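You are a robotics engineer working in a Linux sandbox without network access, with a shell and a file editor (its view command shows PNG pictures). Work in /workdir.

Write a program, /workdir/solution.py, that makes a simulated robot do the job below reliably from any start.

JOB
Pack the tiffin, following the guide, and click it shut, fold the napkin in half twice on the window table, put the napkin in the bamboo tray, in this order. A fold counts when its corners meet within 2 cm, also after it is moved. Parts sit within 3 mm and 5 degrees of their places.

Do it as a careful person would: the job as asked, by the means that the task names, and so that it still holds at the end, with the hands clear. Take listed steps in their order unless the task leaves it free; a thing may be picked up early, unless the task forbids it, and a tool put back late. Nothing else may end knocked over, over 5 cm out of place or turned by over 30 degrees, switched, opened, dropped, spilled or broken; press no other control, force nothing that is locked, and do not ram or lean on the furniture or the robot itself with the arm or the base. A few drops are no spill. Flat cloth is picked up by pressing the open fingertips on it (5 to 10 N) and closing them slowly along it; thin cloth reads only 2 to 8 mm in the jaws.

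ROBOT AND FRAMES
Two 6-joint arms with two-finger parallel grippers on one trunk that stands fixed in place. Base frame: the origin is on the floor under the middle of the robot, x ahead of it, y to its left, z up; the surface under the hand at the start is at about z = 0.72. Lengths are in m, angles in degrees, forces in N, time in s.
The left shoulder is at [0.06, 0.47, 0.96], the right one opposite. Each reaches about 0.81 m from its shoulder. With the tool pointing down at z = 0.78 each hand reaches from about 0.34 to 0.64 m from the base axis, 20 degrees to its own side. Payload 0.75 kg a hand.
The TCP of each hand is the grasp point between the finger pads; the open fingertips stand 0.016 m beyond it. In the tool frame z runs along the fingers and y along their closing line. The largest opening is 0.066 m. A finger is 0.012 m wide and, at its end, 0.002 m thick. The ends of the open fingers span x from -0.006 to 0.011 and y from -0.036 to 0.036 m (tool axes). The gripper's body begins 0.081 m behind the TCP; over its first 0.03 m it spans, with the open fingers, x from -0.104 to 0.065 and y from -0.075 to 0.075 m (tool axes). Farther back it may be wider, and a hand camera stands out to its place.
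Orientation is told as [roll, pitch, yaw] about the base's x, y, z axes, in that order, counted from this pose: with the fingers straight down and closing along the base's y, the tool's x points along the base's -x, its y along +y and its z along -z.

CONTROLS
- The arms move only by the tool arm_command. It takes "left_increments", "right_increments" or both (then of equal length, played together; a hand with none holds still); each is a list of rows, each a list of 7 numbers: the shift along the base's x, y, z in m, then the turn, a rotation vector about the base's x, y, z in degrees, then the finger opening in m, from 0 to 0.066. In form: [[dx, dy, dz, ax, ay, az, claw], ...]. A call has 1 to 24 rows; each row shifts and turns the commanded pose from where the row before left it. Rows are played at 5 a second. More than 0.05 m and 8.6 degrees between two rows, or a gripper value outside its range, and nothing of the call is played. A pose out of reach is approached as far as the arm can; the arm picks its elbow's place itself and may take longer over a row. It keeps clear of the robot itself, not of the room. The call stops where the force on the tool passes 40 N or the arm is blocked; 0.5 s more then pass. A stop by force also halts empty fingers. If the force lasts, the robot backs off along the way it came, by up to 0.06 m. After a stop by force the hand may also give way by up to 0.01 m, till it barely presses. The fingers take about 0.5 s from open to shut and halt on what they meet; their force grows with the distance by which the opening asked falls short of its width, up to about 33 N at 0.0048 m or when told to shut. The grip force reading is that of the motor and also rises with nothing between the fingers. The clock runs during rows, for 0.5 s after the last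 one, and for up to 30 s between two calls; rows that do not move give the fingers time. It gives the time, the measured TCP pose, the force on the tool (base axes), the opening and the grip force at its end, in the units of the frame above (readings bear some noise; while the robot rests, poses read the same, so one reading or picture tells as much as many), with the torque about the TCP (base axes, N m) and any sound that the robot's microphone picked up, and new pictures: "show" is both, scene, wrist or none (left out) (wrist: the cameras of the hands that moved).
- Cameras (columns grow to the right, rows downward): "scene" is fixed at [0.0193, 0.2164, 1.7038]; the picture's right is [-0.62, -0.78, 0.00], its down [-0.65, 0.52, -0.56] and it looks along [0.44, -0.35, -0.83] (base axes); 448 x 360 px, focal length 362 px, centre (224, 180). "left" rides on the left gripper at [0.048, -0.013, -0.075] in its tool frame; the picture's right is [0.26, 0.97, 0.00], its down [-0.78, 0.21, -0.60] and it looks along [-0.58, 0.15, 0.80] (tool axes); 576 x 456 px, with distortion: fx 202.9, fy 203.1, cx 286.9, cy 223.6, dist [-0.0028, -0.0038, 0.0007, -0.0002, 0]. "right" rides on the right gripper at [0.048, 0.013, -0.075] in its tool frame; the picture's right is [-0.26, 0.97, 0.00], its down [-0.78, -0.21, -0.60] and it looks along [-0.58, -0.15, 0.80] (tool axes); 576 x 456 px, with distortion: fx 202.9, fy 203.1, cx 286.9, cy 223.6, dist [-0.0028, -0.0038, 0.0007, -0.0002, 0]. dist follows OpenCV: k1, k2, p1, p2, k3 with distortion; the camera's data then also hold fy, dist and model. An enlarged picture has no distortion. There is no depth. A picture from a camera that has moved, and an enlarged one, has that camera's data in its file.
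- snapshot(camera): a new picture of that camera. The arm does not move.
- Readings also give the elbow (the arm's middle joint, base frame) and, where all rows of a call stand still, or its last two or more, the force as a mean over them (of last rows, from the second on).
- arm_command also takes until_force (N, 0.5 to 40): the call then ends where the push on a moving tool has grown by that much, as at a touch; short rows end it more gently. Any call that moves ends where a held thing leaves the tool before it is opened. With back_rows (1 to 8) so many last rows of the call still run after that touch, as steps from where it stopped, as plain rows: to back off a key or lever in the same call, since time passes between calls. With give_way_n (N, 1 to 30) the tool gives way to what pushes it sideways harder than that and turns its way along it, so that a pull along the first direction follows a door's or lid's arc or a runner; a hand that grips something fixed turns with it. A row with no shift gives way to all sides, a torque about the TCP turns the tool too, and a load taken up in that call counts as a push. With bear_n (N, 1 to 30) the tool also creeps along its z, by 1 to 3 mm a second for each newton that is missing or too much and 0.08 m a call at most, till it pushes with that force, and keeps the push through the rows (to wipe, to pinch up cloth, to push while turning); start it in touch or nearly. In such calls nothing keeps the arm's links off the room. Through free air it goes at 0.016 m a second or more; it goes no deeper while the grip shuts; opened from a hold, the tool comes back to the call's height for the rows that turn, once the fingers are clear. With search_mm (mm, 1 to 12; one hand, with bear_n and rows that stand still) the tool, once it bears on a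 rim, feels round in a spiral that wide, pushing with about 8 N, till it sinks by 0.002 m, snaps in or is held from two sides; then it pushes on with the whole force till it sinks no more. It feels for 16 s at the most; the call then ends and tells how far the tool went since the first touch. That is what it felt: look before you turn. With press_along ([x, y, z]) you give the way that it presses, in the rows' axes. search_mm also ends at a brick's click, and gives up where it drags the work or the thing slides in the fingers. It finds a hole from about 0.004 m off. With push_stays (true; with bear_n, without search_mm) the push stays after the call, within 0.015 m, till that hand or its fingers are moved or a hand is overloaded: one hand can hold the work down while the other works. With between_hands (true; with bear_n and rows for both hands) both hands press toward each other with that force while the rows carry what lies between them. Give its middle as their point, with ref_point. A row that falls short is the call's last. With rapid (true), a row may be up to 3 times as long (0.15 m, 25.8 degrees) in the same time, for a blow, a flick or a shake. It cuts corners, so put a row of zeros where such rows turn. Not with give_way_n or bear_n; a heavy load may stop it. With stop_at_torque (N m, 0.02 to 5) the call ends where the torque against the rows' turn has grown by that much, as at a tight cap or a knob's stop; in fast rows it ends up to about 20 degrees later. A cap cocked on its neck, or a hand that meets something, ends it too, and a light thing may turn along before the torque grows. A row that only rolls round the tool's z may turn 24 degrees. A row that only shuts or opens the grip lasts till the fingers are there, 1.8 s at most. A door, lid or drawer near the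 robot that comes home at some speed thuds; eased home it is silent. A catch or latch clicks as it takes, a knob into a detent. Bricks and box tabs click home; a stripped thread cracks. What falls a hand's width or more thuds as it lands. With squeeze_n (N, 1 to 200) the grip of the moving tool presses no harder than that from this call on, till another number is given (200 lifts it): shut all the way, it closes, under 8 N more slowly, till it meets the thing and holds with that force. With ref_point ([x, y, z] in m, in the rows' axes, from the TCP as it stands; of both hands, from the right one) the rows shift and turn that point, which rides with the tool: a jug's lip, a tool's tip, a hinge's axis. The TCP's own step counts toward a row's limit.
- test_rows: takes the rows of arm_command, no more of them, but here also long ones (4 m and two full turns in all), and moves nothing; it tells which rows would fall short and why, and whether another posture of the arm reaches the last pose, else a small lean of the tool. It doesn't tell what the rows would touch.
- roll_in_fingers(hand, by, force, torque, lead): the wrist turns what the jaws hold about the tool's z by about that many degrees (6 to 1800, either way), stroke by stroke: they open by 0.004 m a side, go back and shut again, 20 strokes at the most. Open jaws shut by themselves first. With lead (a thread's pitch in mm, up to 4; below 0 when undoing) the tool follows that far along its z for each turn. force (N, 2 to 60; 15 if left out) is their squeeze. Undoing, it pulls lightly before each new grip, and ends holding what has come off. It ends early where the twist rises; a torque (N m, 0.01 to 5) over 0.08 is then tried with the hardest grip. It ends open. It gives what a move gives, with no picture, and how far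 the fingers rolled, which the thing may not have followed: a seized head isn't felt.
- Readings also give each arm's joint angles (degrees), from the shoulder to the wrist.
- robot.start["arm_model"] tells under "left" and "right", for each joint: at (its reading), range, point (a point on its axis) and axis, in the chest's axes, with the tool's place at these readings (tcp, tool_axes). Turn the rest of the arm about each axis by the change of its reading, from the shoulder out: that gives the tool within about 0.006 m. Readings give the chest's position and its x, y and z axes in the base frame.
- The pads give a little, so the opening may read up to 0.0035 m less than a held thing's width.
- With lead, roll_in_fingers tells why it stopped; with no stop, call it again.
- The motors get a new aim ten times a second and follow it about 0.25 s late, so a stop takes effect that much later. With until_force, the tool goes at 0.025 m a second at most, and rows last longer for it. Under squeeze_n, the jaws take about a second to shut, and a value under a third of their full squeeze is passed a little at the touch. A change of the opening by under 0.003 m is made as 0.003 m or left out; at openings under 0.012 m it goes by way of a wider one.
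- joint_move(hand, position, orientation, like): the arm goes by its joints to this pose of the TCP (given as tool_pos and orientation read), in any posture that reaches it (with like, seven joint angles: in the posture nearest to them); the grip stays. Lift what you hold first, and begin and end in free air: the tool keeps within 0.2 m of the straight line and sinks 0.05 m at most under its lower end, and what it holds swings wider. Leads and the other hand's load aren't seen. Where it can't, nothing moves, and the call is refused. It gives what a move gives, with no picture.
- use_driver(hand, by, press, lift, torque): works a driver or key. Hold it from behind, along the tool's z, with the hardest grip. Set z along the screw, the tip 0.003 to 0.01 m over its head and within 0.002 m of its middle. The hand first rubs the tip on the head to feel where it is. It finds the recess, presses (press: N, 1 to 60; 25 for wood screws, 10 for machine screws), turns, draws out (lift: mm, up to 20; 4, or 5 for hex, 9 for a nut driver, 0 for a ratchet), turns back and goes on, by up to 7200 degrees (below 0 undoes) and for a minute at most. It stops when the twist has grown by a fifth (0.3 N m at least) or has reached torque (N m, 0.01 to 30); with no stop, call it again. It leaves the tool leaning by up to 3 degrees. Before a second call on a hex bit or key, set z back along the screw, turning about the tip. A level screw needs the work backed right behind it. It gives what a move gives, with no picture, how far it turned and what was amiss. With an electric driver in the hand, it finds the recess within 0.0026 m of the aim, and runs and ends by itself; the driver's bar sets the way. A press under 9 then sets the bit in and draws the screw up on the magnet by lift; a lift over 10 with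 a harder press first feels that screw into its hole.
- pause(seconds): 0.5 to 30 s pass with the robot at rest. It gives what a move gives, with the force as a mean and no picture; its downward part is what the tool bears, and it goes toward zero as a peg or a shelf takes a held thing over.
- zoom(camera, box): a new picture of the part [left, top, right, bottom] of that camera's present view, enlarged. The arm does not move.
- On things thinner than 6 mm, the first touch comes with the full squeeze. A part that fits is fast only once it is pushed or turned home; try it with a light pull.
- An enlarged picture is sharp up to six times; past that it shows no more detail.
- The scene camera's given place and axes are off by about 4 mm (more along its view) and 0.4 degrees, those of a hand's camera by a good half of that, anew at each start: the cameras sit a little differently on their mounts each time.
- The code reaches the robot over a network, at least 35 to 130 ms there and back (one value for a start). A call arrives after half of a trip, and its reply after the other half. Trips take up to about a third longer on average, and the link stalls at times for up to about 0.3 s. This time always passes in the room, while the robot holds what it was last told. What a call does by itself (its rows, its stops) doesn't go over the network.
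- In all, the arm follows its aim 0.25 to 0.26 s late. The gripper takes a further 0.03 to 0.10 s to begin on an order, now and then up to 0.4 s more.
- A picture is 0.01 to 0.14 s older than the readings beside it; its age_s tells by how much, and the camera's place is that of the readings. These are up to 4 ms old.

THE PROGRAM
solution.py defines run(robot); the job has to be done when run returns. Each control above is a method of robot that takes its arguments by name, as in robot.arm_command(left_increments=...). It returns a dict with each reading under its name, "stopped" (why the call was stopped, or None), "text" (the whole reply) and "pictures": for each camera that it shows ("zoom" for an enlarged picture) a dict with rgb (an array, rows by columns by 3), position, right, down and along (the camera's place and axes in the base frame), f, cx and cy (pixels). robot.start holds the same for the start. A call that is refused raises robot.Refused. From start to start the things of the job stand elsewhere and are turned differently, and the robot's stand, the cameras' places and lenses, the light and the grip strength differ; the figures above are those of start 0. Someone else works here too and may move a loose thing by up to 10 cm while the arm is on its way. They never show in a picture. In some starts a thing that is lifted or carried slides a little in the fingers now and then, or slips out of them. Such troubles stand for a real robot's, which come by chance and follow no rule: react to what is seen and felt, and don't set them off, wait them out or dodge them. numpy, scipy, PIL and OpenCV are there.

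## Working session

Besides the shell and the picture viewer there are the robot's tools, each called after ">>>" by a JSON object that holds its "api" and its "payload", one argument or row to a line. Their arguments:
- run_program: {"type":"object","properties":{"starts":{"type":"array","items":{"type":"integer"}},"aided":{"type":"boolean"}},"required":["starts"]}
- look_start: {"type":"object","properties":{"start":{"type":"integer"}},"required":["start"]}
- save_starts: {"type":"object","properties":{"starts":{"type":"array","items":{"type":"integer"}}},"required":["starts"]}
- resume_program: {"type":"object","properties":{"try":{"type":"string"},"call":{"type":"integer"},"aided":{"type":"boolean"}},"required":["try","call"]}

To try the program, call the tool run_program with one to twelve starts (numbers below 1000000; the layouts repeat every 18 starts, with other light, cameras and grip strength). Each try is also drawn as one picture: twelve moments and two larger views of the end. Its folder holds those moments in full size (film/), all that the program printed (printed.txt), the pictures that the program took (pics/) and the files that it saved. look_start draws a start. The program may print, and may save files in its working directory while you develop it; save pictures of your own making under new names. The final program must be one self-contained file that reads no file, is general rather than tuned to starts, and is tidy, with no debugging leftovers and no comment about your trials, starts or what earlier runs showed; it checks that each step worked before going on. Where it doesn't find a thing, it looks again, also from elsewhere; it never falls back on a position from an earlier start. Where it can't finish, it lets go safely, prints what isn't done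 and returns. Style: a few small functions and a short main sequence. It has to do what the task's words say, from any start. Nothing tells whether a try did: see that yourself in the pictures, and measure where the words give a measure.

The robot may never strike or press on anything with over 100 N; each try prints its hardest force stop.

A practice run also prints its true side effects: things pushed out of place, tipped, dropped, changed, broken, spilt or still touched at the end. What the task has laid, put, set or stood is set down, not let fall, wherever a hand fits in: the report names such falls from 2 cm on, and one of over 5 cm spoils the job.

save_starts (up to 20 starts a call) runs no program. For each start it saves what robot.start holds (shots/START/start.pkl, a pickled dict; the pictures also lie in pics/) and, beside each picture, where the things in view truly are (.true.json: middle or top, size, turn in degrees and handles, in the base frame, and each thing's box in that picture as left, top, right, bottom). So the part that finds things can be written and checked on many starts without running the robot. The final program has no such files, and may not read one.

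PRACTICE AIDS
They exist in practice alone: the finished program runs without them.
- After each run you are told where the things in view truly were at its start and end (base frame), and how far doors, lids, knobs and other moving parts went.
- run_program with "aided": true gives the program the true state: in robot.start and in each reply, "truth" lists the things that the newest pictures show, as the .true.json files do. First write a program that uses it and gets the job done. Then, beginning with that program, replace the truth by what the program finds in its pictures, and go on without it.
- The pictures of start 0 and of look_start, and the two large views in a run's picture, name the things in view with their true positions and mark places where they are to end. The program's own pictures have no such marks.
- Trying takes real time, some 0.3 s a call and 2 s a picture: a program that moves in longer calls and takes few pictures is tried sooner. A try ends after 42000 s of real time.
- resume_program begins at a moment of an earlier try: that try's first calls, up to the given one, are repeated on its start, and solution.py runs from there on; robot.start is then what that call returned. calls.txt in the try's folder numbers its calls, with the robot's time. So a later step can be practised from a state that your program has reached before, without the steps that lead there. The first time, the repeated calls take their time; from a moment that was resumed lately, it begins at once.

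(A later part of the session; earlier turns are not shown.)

```bash
cd /workdir && cat src/70_napkin.py
```

```text
# ---------------------------------------------------------------- the napkin

NAPKIN, CHECKS = 0.26, 0.028                   # its side, and the period of its pattern
TABLE_EDGE = 0.22                              # from the board's middle to the table's near edge
PRESS = dict(bear_n=9, press_along=[0, 0, -1])
LIGHT_PRESS = dict(PRESS, bear_n=4)
FIRST_END, FIRST_WAY = np.array([0.372, -0.005, TABLE_Z]), np.radians(-160)      # where the first crease is laid, and from which way
SECOND_WAY = np.radians(-60)                   # the way that the second fold goes
BRUSH = ((-0.185, 0.145, 1), (-0.18, 0.13, 1), (-0.1, 0.105, 1), (-0.06, 0.085, 1), (-0.02, 0.055, 0.8), (0, 0.014, 0.6))  # way, height, lean
OVERHANG, STUB, INSET, SPAN = 0.02, 0.016, 0.014, 0.08    # the held corner: past the table, in the jaws, from its edge, from the other hand
SHORT, WIDE = 0.022, 0.003                     # how far before its mark, and how far outward, that corner is let go
START_OF_WAY = np.array([0.38, 0.0, TABLE_Z])
TURN_YAW = -np.pi
APART, SET_Z, BACK, LOOK_LEAN = (-0.27, 0.52), 0.007, 0.36, 0.2
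OUT = ((0.008, 0.007, 0.006), (0.02, 0.016, 0.01), (0.02, 0.015, 0.012))
INTO_TRAY = (((-0.135, 0.765),), ((-0.075, 0.767),), ((0.015, 0.758), (0.04, 0.742)))
Box = namedtuple("Box", "middle sides angle axes")


class Cloth:
    """Where some views show the napkin, on a plan round a point."""

    def __init__(self, views, centre, half=0.16, z=TABLE_Z + 0.002):
        self.plan = Plan(centre[:2], half, 0.001)
        votes = sum(self.vote(view, z) for view in views)
        mask = cv2.morphologyEx(np.uint8(votes > 0), cv2.MORPH_OPEN, disc(2))
        _, patches, sizes, _ = cv2.connectedComponentsWithStats(cv2.morphologyEx(mask, cv2.MORPH_CLOSE, disc(4)))
        self.mask = (patches > 0) & (sizes[patches, cv2.CC_STAT_AREA] > 1000)
        self.points = self.plan.xy[self.mask]
        rim = self.mask & (cv2.dilate(np.uint8((votes < 0) & ~self.mask), disc(1)) > 0)
        slope = np.stack(np.gradient(cv2.GaussianBlur(np.float32(self.mask), (0, 0), 3)), -1)
        self.rim, self.outward = self.plan.xy[rim], -unit(slope[rim] + 1e-9)

    def vote(self, view, z):
        """Above 0 for cloth (red checks, and what is not as yellow as wood beside them), below 0 for none."""
        rgb, seen = self.plan.lay(view, view.rgb, z)
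        red, green, blue = np.moveaxis(rgb, 2, 0)
        total = rgb.sum(2) + 20
        seen = (seen > 0.5) & (total > 0.3 * np.percentile(total, 95))
        yellow = (green - blue) / total
        checks = cv2.erode(np.uint8(seen & ((red - 2 * green + blue) / total > 0.1)), disc(2))
        if checks.sum() < 50:
            return -1.0 * seen
        near = cv2.dilate(checks, disc(26)) > 0
        pale = np.median(yellow[seen & (cv2.morphologyEx(checks, cv2.MORPH_CLOSE, disc(14)) > 0)])
        wood = np.float32(seen & (yellow > pale + 0.025))
        around = cv2.blur(yellow * wood, (61, 61)) / (cv2.blur(wood, (61, 61)) + 1e-6)
        cloth = near & (yellow < pale + np.maximum(0.025, 0.5 * (around - pale)))
        return seen * np.where(cloth | (checks > 0), 1.0, -0.9)

    def recentre(self, box):
        """A box's middle, moved so that its sides lie on the edges in sight."""
        middle = box.middle
        for axis, half in zip(box.axes, box.sides / 2):
            facing, along = self.outward @ axis[:2], (self.rim - middle[:2]) @ axis[:2]
            shifts = [np.median(along[sign * facing > 0.9]) - sign * half for sign in (1, -1) if (sign * facing > 0.9).sum() > 25]
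            middle = middle + axis * np.mean(shifts or [0])
        return middle

    def box(self, near):
        """The rectangle that fits it, with its first axis near a bearing."""
        angle = near + wrap(np.angle(((self.outward @ [1, 1j]) ** 4).sum()) / 4 - near, np.pi / 2)
        axes = turn(angle * UP).T[:2]
        along = self.points @ axes[:, :2].T
        low, high = np.percentile(along, [5, 95], axis=0)
        return Box(at((low + high) / 2 @ axes, TABLE_Z), (high - low) / 0.9, angle, axes)


def redness(view, point, ahead, steps, across):
    """How red the table looks, and whether it is seen, on a grid of steps ahead of a point and across."""
    grid = at(point, TABLE_Z + 0.001) + steps[:, None, None] * ahead + across[:, None] * np.cross(UP, ahead)
    pixels = view.project(grid)
    rgb = sample(view.rgb, pixels)
    return rgb @ [1, -2, 1] / (rgb.sum(2) + 20), sample(view.free, pixels) > 0.5


def stripes(view, point, ahead, span):
    """How far a point lies past the beginning of a red stripe, judged from the checks within a span of it."""
    steps, across = np.arange(-span, span, 0.001), np.arange(-0.03, 0.03, 0.001)
    red, seen = redness(view, point, ahead, steps, across)
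    phases = 2 * np.pi / CHECKS * np.stack(np.meshgrid(steps, across, indexing="ij"), -1)[seen]
    waves = np.linalg.lstsq(np.c_[np.sin(phases), np.cos(phases), np.ones(len(phases))], red[seen], rcond=None)[0]
    return np.arctan2(waves[2], waves[0]) * CHECKS / (2 * np.pi)


def hem(view, point, outward):
    """How far outward of a point the checks end."""
    steps, across = np.arange(-0.045, 0.045, 0.001), np.arange(-0.021, 0.021, 0.001)
    red, seen = redness(view, point, outward, steps, across)
    red, count = np.minimum(red, 0.12), seen.sum(1, keepdims=True) + 1e-6
    pattern = (np.abs(red - (red * seen).sum(1, keepdims=True) / count) * seen / count).sum(1)
    clear = count[:, 0] > 26
    last = np.cumsum(clear * np.clip(pattern - 0.018, -0.005, 0.008)).argmax()
    if not 5 < last < len(steps) - 4 or not clear[last - 2:last + 4].all():
        raise Mishap("the napkin's edge is not in sight")
    return steps[last]


def weave(view, point, way):
    """The bearing, near a guess, along which the checks run round a point."""
    steps, ways = np.arange(-0.036, 0.0361, 0.002), way + np.radians(np.arange(-20, 20.1, 0.5))
    red, seen = redness(view, point, heading(0), steps, steps)
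    places, red = np.stack(np.meshgrid(steps, steps, indexing="ij"), -1)[seen], np.minimum(red[seen], 0.12)
    strength = sum(np.abs((red - red.mean()) @ np.exp(2j * np.pi / CHECKS * places @ [np.cos(ways + a), np.sin(ways + a)])) for a in (0, np.pi / 2))
    return ways[strength.argmax()]


def find_corner(view, corner, way, end):
    """An open corner near a guess, at the far (1) or near (-1) end of the doubled napkin; and the way that this lies."""
    for _ in range(2):
        way = weave(view, corner - 0.04 * (end * heading(way) + heading(way + np.pi / 2)), way)
        outwards = end * heading(way), heading(way + np.pi / 2)
        for outward, other in (outwards, outwards[::-1]):
            corner = corner + outward * hem(view, corner - 0.026 * other, outward)
    return corner, way


def table_edge(arm):
    """A point of the table's free left edge, and its bearing: a line that two views show at the same place."""
    plan, slants, arm.opening = Plan((0.45, 0.32), (0.12, 0.08), 0.001), np.radians(np.arange(-4, 4.1, 0.5)), OPEN
    for x in (0.38, 0.43):
        scores = []
        for y, z in ((0.2, 0.93), (0.28, 0.9)):
            arm.move(*arm.reaching(np.array([x, y, z]), hand_pose(0)))
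            view = look(arm)
            layers, seen = plan.lay(view, view.layers, TABLE_Z)
            step = np.minimum(np.linalg.norm(np.gradient(layers, axis=1), axis=2), 0.1) * cv2.erode(seen, disc(2))
            i, j = np.indices(step.shape)
            scores.append([map_coordinates(step, [i, j + slant * (i - len(i) // 2)], order=1).mean(0) for slant in slants])
        score = np.min(scores, 0)
        k, j = np.unravel_index(score.argmax(), score.shape)
        DEBUG("table", plan.xy[len(i) // 2, j], slants[k], score.max() / np.median(score))
        if score.max() > 4 * np.median(score):
            return at(plan.xy[len(i) // 2, j], TABLE_Z), slants[k]
    raise Trouble("the table's edge is not to be found")


def survey(arm, guess, near=0.0):
    """The napkin's box from two views of one hand; and the first view."""
    arm.opening = OPEN
    for _ in range(3):
        views, side = [], np.sign(arm.shoulder[1])
        for yaw in (0.0, -side * np.pi / 2):
            spot = arm.shoulder + limited(at(guess - 0.03 * heading(yaw) - arm.shoulder, 0), 0.56)
            arm.move(*arm.reaching(at(spot, TABLE_Z + 0.22), hand_pose(yaw)))
            views.append(look(arm))
        box = Cloth(views, guess, 0.33).box(near)
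        DEBUG("survey", box)
        if gap(box.middle, guess) < 0.08:
            break
        guess = box.middle
    return box, views[0]


def hover(poses, box, red=None):
    """Bring the hands over their poses, and correct these by the edges and the stripes seen from there."""
    for arm, (pos, rot) in poses.items():
        arm.move(*arm.reaching(pos + rot @ TIP + 0.18 * UP, rot))
    settle({arm: arm.reaching(pos + rot @ TIP + 0.09 * UP, rot) for arm, (pos, rot) in poses.items()}, 0.01)
    better = {}
    for arm, (pos, rot) in poses.items():
        view = look(arm)
        shift = Cloth([view], arm.tip, 0.19).recentre(box) - box.middle
        DEBUG("hover", {arm: shift})
        if np.linalg.norm(shift) > 0.025:
            raise Mishap("the napkin has moved")
        if red is not None:
            shift = shift - red * stripes(view, pos + shift + rot @ TIP, red, 0.042)
        better[arm] = pos + shift, rot
    return better


def lift_off(arms, height):
    """Take the push off pressing hands and raise them straight up."""
    goals = {arm: arm.pos + height * UP for arm in arms}
    play({arm: [[*0.004 * unit(at(arm.pos - arm.shoulder, 0)) + 0.012 * UP, 0, 0, 0, arm.opening]] for arm in arms})
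    for _ in range(16):
        if low := [arm for arm in arms if arm.pos[2] < goals[arm][2] - 0.0015]:
            play({arm: [[*at(0.5 * (goals[arm] - arm.pos), max(0.003, height / 2)), 0, 0, 0, arm.opening]] for arm in low})


def rock(slopes, push):
    """Turn pressed hands about their fingertips till the lines between these have such slopes; give the slopes and heights."""
    rows = {}
    for arm, slope in slopes.items():
        spin = (slope - arm.rot[2, 1]) * np.cross(arm.rot[:, 1], UP)
        rows[arm] = [[*np.cross(arm.rot @ TIP, spin), *np.degrees(spin), arm.opening]] + [[0] * 6 + [arm.opening]] * 2
    play(rows, **push)
    return np.array([(arm.rot[2, 1], arm.tip[2]) for arm in slopes]).T


def even_out(arms, push, tilt):
    """Rock pressed hands to feel where they stand lowest, on both fingertips, and leave them so or tilted from there."""
    (up, first), (down, second) = [rock(dict.fromkeys(arms, slope), push) for slope in (0.055, -0.055)]
    level = np.clip((up + down) / 2 - (first - second) / [arm.opening + 0.004 for arm in arms], -0.04, 0.04) + tilt
    for _ in range(3):
        if np.abs(rock(dict(zip(arms, level)), push)[0] - level).max() < 0.005:
            break
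    DEBUG("level", arms, level)


def press_on(poses, push=PRESS, tilt=0.0):
    """Set the open fingertips on the cloth at these poses and, unless tilt is None, level them."""
    creep = {arm: 0.004 * unit(at(pos - arm.shoulder, 0)) for arm, (pos, _) in poses.items()}
    for height in (0.03, 0.014):
        settle({arm: (pos - creep[arm] + height * UP, rot) for arm, (pos, rot) in poses.items()}, height / 8)
    play({arm: [[*-creep[arm] / 9, 0, 0, 0, arm.opening]] * 9 for arm in poses}, **push)
    if tilt is not None:
        even_out(poses, push, tilt)


def press_astride(poses, red):
    """Press the fingertips on, evenly on both sides of a middle line where a red stripe begins."""
    for tolerance in (0.0025, 0.003, 0.004, CHECKS):
        press_on(poses)
        misses = {arm: stripes(look(arm), arm.tip, red, 0.042) for arm in poses}
        DEBUG("pressed", misses)
        poses = {arm: (pos - 0.7 * misses[arm] * red, rot) for arm, (pos, rot) in poses.items() if abs(misses[arm]) > tolerance}
        if not poses:
            return
        lift_off(poses, 0.016)


def stroke(openings):
    """Move each hand's pressed fingertips through its openings."""
    play({arm: [[0] * 6 + [width] for width in widths] for arm, widths in openings.items()}, **PRESS)
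    for arm, widths in openings.items():
        arm.opening = widths[-1]


def pinch_layer(arms, thickness=0.004):
    """With the fingertips pressed on, pinch up a single layer; give the hands that got none."""
    stroke({arm: [*np.arange(arm.opening - 0.004, 0.0105, -0.004), 0, 0, 0] for arm in arms})
    for _ in range(3):
        if halted := [arm for arm in arms if arm.width > thickness]:
            DEBUG("shut", arms, [])
            stroke({arm: (0.026, 0.026, 0, 0, 0) for arm in halted})
    DEBUG("shut", arms, [])
    return [arm for arm in arms if arm.width < 0.0008]


def carry(holds, ahead, places, step=0.02):
    """Take what the hands hold through places: each a point for its middle, a turn and a backward lean. Give the last poses.

    holds gives each hand's fingertips and orientation for the middle at the origin and no turn. The hands
    lean, also for their reach, about the held crease, which lies across the bearing `ahead`.
    """
    ways = {arm: [] for arm in holds}
    for point, spin, lean in places:
        for arm, (tip, rot) in holds.items():
            tip, toward = point + turn(spin * UP) @ tip, ahead + spin
            rot = leaning(-lean, toward) @ turn(spin * UP) @ rot
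            ways[arm].append(arm.reaching(tip, rot, toward + np.pi * (heading(toward) @ (tip - arm.shoulder) < 0) if len(holds) > 1 else None))
    sweep(ways, step)
    return {arm: way[-1] for arm, way in ways.items()}


def drape(poses, ahead, end, toward, lean):
    """Lift pinched cloth till it hangs, turn its side `ahead` toward a bearing, brush it along and lay it flat up to `end`."""
    start, spin = at(np.mean([arm.tip for arm in poses], 0), TABLE_Z), wrap(toward - ahead)
    holds = {arm: (at(arm.tip - start + 0.002 * unit(at(arm.tip - start, 0)), 0), rot) for arm, (_, rot) in poses.items()}
    (begin, *_), *slope = [(end + way * heading(toward) + height * UP, spin, lean * share) for way, height, share in BRUSH]
    settle(carry(holds, ahead, [(start + 0.03 * UP, 0, 0)]), 0.003)
    DEBUG("lifted", holds)
    carry(holds, ahead, [(at(start + (begin - start) * k, begin[2]), spin * k, lean * k) for k in (0, 0.25, 0.5, 0.75, 1, 1, 1)])
    DEBUG("hang", toward)
    settle(carry(holds, ahead, slope, 0.012), 0.004)
    DEBUG("down", toward)
    let_go(poses, toward)
    DEBUG("left", toward)


def let_go(arms, toward):
    """Open the fingers a little, and tip the ridge over forward on the way up."""
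    for arm in arms:
        arm.opening = 0.02
    play({arm: [[0] * 6 + [w] for w in (0.012, 0.02)] for arm in arms})
    sweep({arm: [arm.reaching(arm.tip + way * heading(toward) + rise * away(arm.rot), arm.rot) for way, rise in ((0.02, 0.02), (0.025, 0.08))]
           for arm in arms}, 0.01)


def slide_napkin(arm, pose, shift, spin=0.0):
    """Press the open fingertips on the napkin, and draw and turn it on the table."""
    arm.opening, (pos, rot) = OPEN, pose
    arm.move(pos + 0.07 * UP, rot)
    press_on({arm: pose}, LIGHT_PRESS if spin else PRESS)
    DEBUG("see", "on")
    for _ in range(4):
        rest, twist = at(pos + shift - arm.pos, 0), spin - turn_between(rot, arm.rot)[2]
        count = round(max(np.linalg.norm(rest) / 0.008, abs(twist) / 0.07))
        if count:
            play({arm: [[*rest / count, 0, 0, np.degrees(twist) / count, OPEN]] * count}, **LIGHT_PRESS)
    lift_off([arm], 0.016)
    arm.move(arm.pos + 0.06 * UP)


def line_ends(left, right, box):
    """The hands' poses at both ends of the middle line that runs across the table; None if these are out of easy reach."""
    poses = {}
    for arm, yaw in ((left, box.angle - np.pi / 2), (right, box.angle + np.pi / 2)):
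        poses[arm] = pos, rot = arm.reaching(box.middle - heading(yaw) * (box.sides[1] / 2 - 0.03), hand_pose(yaw, 0.21, yaw), yaw)
        if pos[0] < 0.29 or rot[2, 2] > -0.85 or any(arm.posture(pos + rise * UP, rot, 0.08) is None for rise in (0, 0.1)):
            return None
    return poses


def first_fold(left, right, box, red):
    """Pinch both ends of the middle line, let the halves hang together, and draw them toward the robot."""
    poses, left.opening, right.opening = line_ends(left, right, box), 0.04, 0.04
    aims = hover(poses, box, red)
    for _ in range(3):
        press_astride(aims, red)
        aims = {arm: aims[arm] for arm in pinch_layer(aims)}
        if not aims:
            DEBUG("pinched", red)
            return drape(poses, box.angle + np.pi, FIRST_END, FIRST_WAY, 0.25)
        lift_off(aims, 0.016)
        for arm in aims:
            arm.grip(0.04)
    raise Mishap("the napkin is not in the fingers")


def beside(corner, way, ahead, inward):
    """A point of the doubled napkin: ahead of an open corner along the way that it lies, and inward from its open edge."""
    return at(corner + ahead * heading(way) - inward * heading(way + np.pi / 2), TABLE_Z)


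def overhang(arm, box, near):
    """Slide the doubled napkin till its left end stands out past the table's edge; give its open corner and its way."""
    edge, slant = table_edge(arm)
    out, way = heading(slant + np.pi / 2), slant - np.radians(87)
    goal = edge + (max(near + 0.15, 0.41) - edge[0]) * heading(slant) + OVERHANG * out
    corner, lies = box.middle - box.sides / 2 @ box.axes, box.angle + np.pi / 2
    for slack in (-0.002, 0.005, 0.007):
        spot = beside(corner, lies, 0.045, 0.055)
        shift = beside(goal, way, 0.045, 0.055) - spot
        slide_napkin(arm, tip_pose(spot, hand_pose(lies + np.pi)), shift + slack * np.sign(shift @ out) * out, way - lies)
        arm.move(*tip_pose(goal + 0.075 * UP, hand_pose(slant)))
        corner, lies = find_corner(look(arm), goal, way, -1)
        DEBUG("slid", corner - goal)
        if -0.003 < (corner - goal) @ out < 0.008:
            return corner, way
    raise Mishap("the napkin does not slide to the table's edge")


def pinch_corner(arm, corner, way):
    """Take both layers of the overhanging corner by their faces, and stand the hand up over the table."""
    def pose(ahead, height, lean=1.0):
        return tip_pose(beside(corner, way, STUB + ahead, INSET) + height * UP, hand_pose(way + np.pi / 2, lean, way))

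    arm.opening = 0.026
    arm.move(*pose(-0.05, 0.06))
    arm.move(*pose(-0.035, -0.002), within=0.002)
    arm.move(*pose(-0.003, -0.001), step=0.008, within=0.0015)
    arm.opening = 0.012
    arm.move(*pose(0, 0.001), step=0.004)
    arm.grip(0.0, 2, squeeze_n=200)
    DEBUG("face", arm)
    if arm.width < 0.0005:
        raise Mishap("the napkin's corner is not in the fingers")
    sweep({arm: [pose(0.022 * share, 0.005, 1 - 0.7 * share) for share in (0, 0.5, 1)]}, 0.01)


def draw_back(left, right, corner, way, goal):
    """Press on the far end and draw the napkin back on to the table, the held corner following."""
    right.opening = 0.04
    pos, rot = right.reaching(beside(corner, way, 0.23, 0.075), hand_pose(way + np.radians(150)))
    right.move(*right.reaching(pos + 0.12 * UP, rot))
    press_on({right: (pos, rot)}, LIGHT_PRESS)
    ends = {right: (beside(goal, SECOND_WAY, 0.23, 0.075), hand_pose(np.pi / 2, 0.1, np.pi / 2)),
            left: (beside(goal, SECOND_WAY, STUB + 0.006, INSET), hand_pose(SECOND_WAY + np.pi / 2, 0.25, SECOND_WAY))}
    starts = {arm: (arm.tip, arm.rot) for arm in ends}
    for share in (0.25, 0.5, 0.75, 1, 1):
        rows = {}
        for arm, (tip, rot) in starts.items():
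            pos, rot = tip_pose(tip + share * (ends[arm][0] - tip), turn(share * turn_between(rot, ends[arm][1])) @ rot)
            rows[arm] = [[*at(pos - arm.pos, 0) / 6, *np.degrees(turn_between(arm.rot, rot)) / 6, arm.opening]] * 6
        play(rows, **LIGHT_PRESS)
    lift_off([right], 0.016)
    lift_off([left], 0.006)
    right.move(*right.reaching(right.tip + 0.07 * UP, right.rot))


def pinch_edge(arm, rot, edge, inward, depth=0.025):
    """Stand an edge up in the jaws: one fingertip holds the cloth this deep inside while the other scoops; tell whether it is held."""
    arm.opening = 0.034
    press_on({arm: tip_pose(edge + (depth - arm.opening / 2) * inward, rot)}, tilt=0.025 * rot[:, 1] @ inward)
    widths = [*np.arange(0.03, 0.0105, -0.004), 0, 0]
    play({arm: [[*0.0025 * inward, 0, 0, 0, width] for width in widths] + [[0] * 7] * 2}, **PRESS)
    arm.opening = 0.0
    lift_off([arm], 0.01)
    DEBUG("raised", arm)
    return arm.width > 0.0005


def pinch_hem(arm, rot, spot, way):
    """Pinch the hem near this point, found by sight."""
    ahead = heading(way)
    for depth in (0.025, 0.029, 0.037):
        arm.opening = OPEN
        arm.move(*arm.reaching(spot + 0.035 * ahead + 0.06 * UP, rot))
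        shift = hem(look(arm), beside(spot, way, 0, -0.014), -ahead)
        DEBUG("end", shift)
        if pinch_edge(arm, rot, spot - shift * ahead, ahead, depth):
            return
        arm.move(arm.pos + 0.03 * UP)
    raise Mishap("the napkin's hem is not in the fingers")


def hem_poses(left, right, tip, way, lean):
    """Both hands' poses on the taut hem, the left fingertips at tip: leant apart, and backward as far as the reach allows."""
    rots = [leaning(-lean, way) @ hand_pose(way + np.pi / 2, side, way + np.pi / 2) for side in APART]
    return {left: left.reaching(tip, rots[0], way),
            right: right.reaching(tip - (SPAN + 0.01) * heading(way + np.pi / 2) + 0.003 * UP, rots[1], way + np.pi)}


def lay_over(left, right, way):
    """Lift the held hem, which draws the far end nearer, and lay it on that end; give that corner and the way."""
    def through(*places):
        sweep({arm: [hem_poses(left, right, at(point, TABLE_Z + height), way, lean)[arm] for point, height, lean in places]
               for arm in (left, right)}, 0.015)

    start = left.tip
    through((start, 0.04, 0.1))
    way, top = way - 0.15, start + 0.1 * heading(way + np.pi - 0.25)
    through((0.5 * (start + top), 0.1, 0.4), (top, 0.17, 0.6), (top, 0.17, 0.6), (top + 0.02 * heading(way), 0.125, 0.4))
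    far = beside(top, way, 0.135, -INSET)
    for ahead, height in ((0.04, 0.1), (0.055, 0.08), (0.07, 0.065), (None, None)):
        if ahead is None:
            raise Mishap("the napkin's far corner is not in sight")
        through((top + ahead * heading(way), height, LOOK_LEAN))
        with suppress(Mishap):
            far, way = find_corner(look(left), far, way, 1)
            break
    DEBUG("far", far, way)
    spot = beside(far, way, -SHORT, INSET - WIDE)
    through((spot - 0.03 * heading(way), 0.05, BACK), (spot - 0.006 * heading(way), 0.02, BACK))
    settle(hem_poses(left, right, spot + SET_Z * UP, way, BACK), 0.002)
    DEBUG("set", left, way)
    return far, way


def slip_out(arms, way):
    """Open a little and withdraw forward, so that the standing hem falls that way."""
    for opening, ahead, rise in OUT:
        for arm in arms:
            arm.opening = opening
        sweep({arm: [arm.reaching(arm.tip + ahead * heading(way) + rise * UP, arm.rot, way)] for arm in arms}, 0.005)


def smooth(arm, spot, way):
    """Hold the cloth down with one fingertip while the other strokes the standing hem flat."""
    arm.opening = 0.012
    press_on({arm: arm.reaching(spot, hand_pose(way + np.pi / 2, 0.06, way), way)}, LIGHT_PRESS, tilt=None)
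    widths = np.arange(0.018, 0.061, 0.006)
    play({arm: [[*0.003 * heading(way), 0, 0, 0, width] for width in widths]}, **LIGHT_PRESS)
    arm.opening = widths[-1]
    lift_off([arm], 0.016)


def second_fold(left, right, box, near):
    """Take the doubled napkin's left end in both hands and lay it on the other end."""
    corner, way = overhang(left, box, near)
    pinch_corner(left, corner, way)
    draw_back(left, right, corner, way, beside(np.array([max(near + 0.02, 0.29), 0.125, 0]), SECOND_WAY, 0, -NAPKIN / 2))
    way, corner = SECOND_WAY, beside(left.tip, SECOND_WAY, -STUB - 0.006, -INSET)
    DEBUG("back", corner, way)
    rots = [hand_pose(way + np.pi / 2, side, way + np.pi / 2) for side in APART]
    left.move(*tip_pose(at(left.tip, TABLE_Z + 0.01), rots[0]), step=0.01)
    pinch_hem(right, rots[1], beside(corner, way, 0, INSET + SPAN), way)
    far, way = lay_over(left, right, way)
    slip_out((left, right), way)
    DEBUG("up", left, way)
    right.move(*right.reaching(right.tip + 0.06 * UP + 0.08 * heading(way - 0.5), right.rot))
    smooth(left, beside(far, way, -0.048, 0.018), way)
    left.opening = OPEN
    left.move(*left.reaching(far + 0.075 * UP, hand_pose(way + np.pi / 2)))
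    DEBUG("folded", far, way, find_corner(look(left), far, way, 1)[0])
    return beside(far, way, -NAPKIN / 4, NAPKIN / 4), way + np.pi / 2


def turn_napkin(arm, box):
    """Turn the folded napkin on the table till its last crease faces the tray."""
    spin = wrap(np.pi - box.angle)
    slide_napkin(arm, arm.reaching(box.middle, hand_pose(box.angle + TURN_YAW)), START_OF_WAY - box.middle, spin)
    DEBUG("left", -np.pi / 2)


def put_napkin(bench, box, tray):
    """Pinch the folded napkin by its last crease and draw it over the rim into the tray."""
    arm, ahead = bench.arm, box.angle + np.pi / 2
    arm.opening = OPEN
    pos, rot = hover({arm: tip_pose(box.middle + box.sides[1] / 2 * box.axes[1], hand_pose(ahead + np.pi / 2))}, box)[arm]
    if not pinch_edge(arm, rot, pos + rot @ TIP, -box.axes[1]):
        raise Mishap("the napkin's crease is not in the fingers")
    holds = {arm: (np.zeros(3), leaning(0.15, 0) @ rot)}
    carry(holds, ahead, [(at(arm.tip + 0.01 * heading(ahead), TABLE_Z + 0.02), 0, 0.2)])
    for stretch in INTO_TRAY:
        inward = wrap(tray.yaw, np.pi / 2) - np.pi / 2
        settle(carry(holds, ahead, [(at(tray.pos + along * heading(inward), z), wrap(inward - ahead), 0.2) for along, z in stretch], 0.01), 0.004)
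        DEBUG("entry", tray, look(arm))
    slip_out([arm], inward)
    arm.move(arm.pos + 0.1 * UP)
    DEBUG("left", inward)


def folds(box):
    """How often the napkin is folded, by its size; None if it lies in no such shape."""
    for count, sides in enumerate(((1, 1), (0.5, 1), (0.5, 0.5))):
        if np.abs(box.sides - NAPKIN * np.array(sides)).max() < 0.03:
            return count


def fold_napkin(left, right, near):
    """Fold the napkin twice, going by how it is seen to lie; give its box."""
    box, view = survey(left, np.array([near + 0.2, 0.1, TABLE_Z]))
    for _ in range(8):
        guess, angle = box.middle, box.angle
        if folds(box) is None:
            raise Trouble("the napkin is crumpled")
        if folds(box) == 2:
            return box
        try:
            if folds(box) == 1:
                guess, angle = second_fold(left, right, box, near)
            elif line_ends(left, right, box):
                first_fold(left, right, box, box.axes[0] * np.sign(CHECKS / 4 - abs(stripes(view, box.middle, box.axes[0], 0.1))))
                guess, angle = FIRST_END - 0.06 * heading(FIRST_WAY), FIRST_WAY
            else:
                guess = np.array([max(0.39, near + 0.16), 0.08, TABLE_Z])
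                shift = guess - box.middle
                slide_napkin(left, left.reaching(box.middle + 0.07 * unit(shift), hand_pose(wrap(bearing(shift), np.pi))), shift)
        except Mishap as mishap:
            DEBUG("mishap", mishap)
            retire(right)
            retire(left)
        park(right)
        box, view = survey(left, guess, angle)
    raise Trouble("the napkin does not let itself be folded")


def stow_napkin(left, bench, box):
    """Turn the folded napkin toward the tray and draw it in."""
    right = bench.arm
    turn_napkin(left, box)
    park(left)
    tray = bench.all("tray")[0]
    inspect(bench, tray)
    box, _ = survey(right, START_OF_WAY, np.pi)
    put_napkin(bench, box, tray)
```

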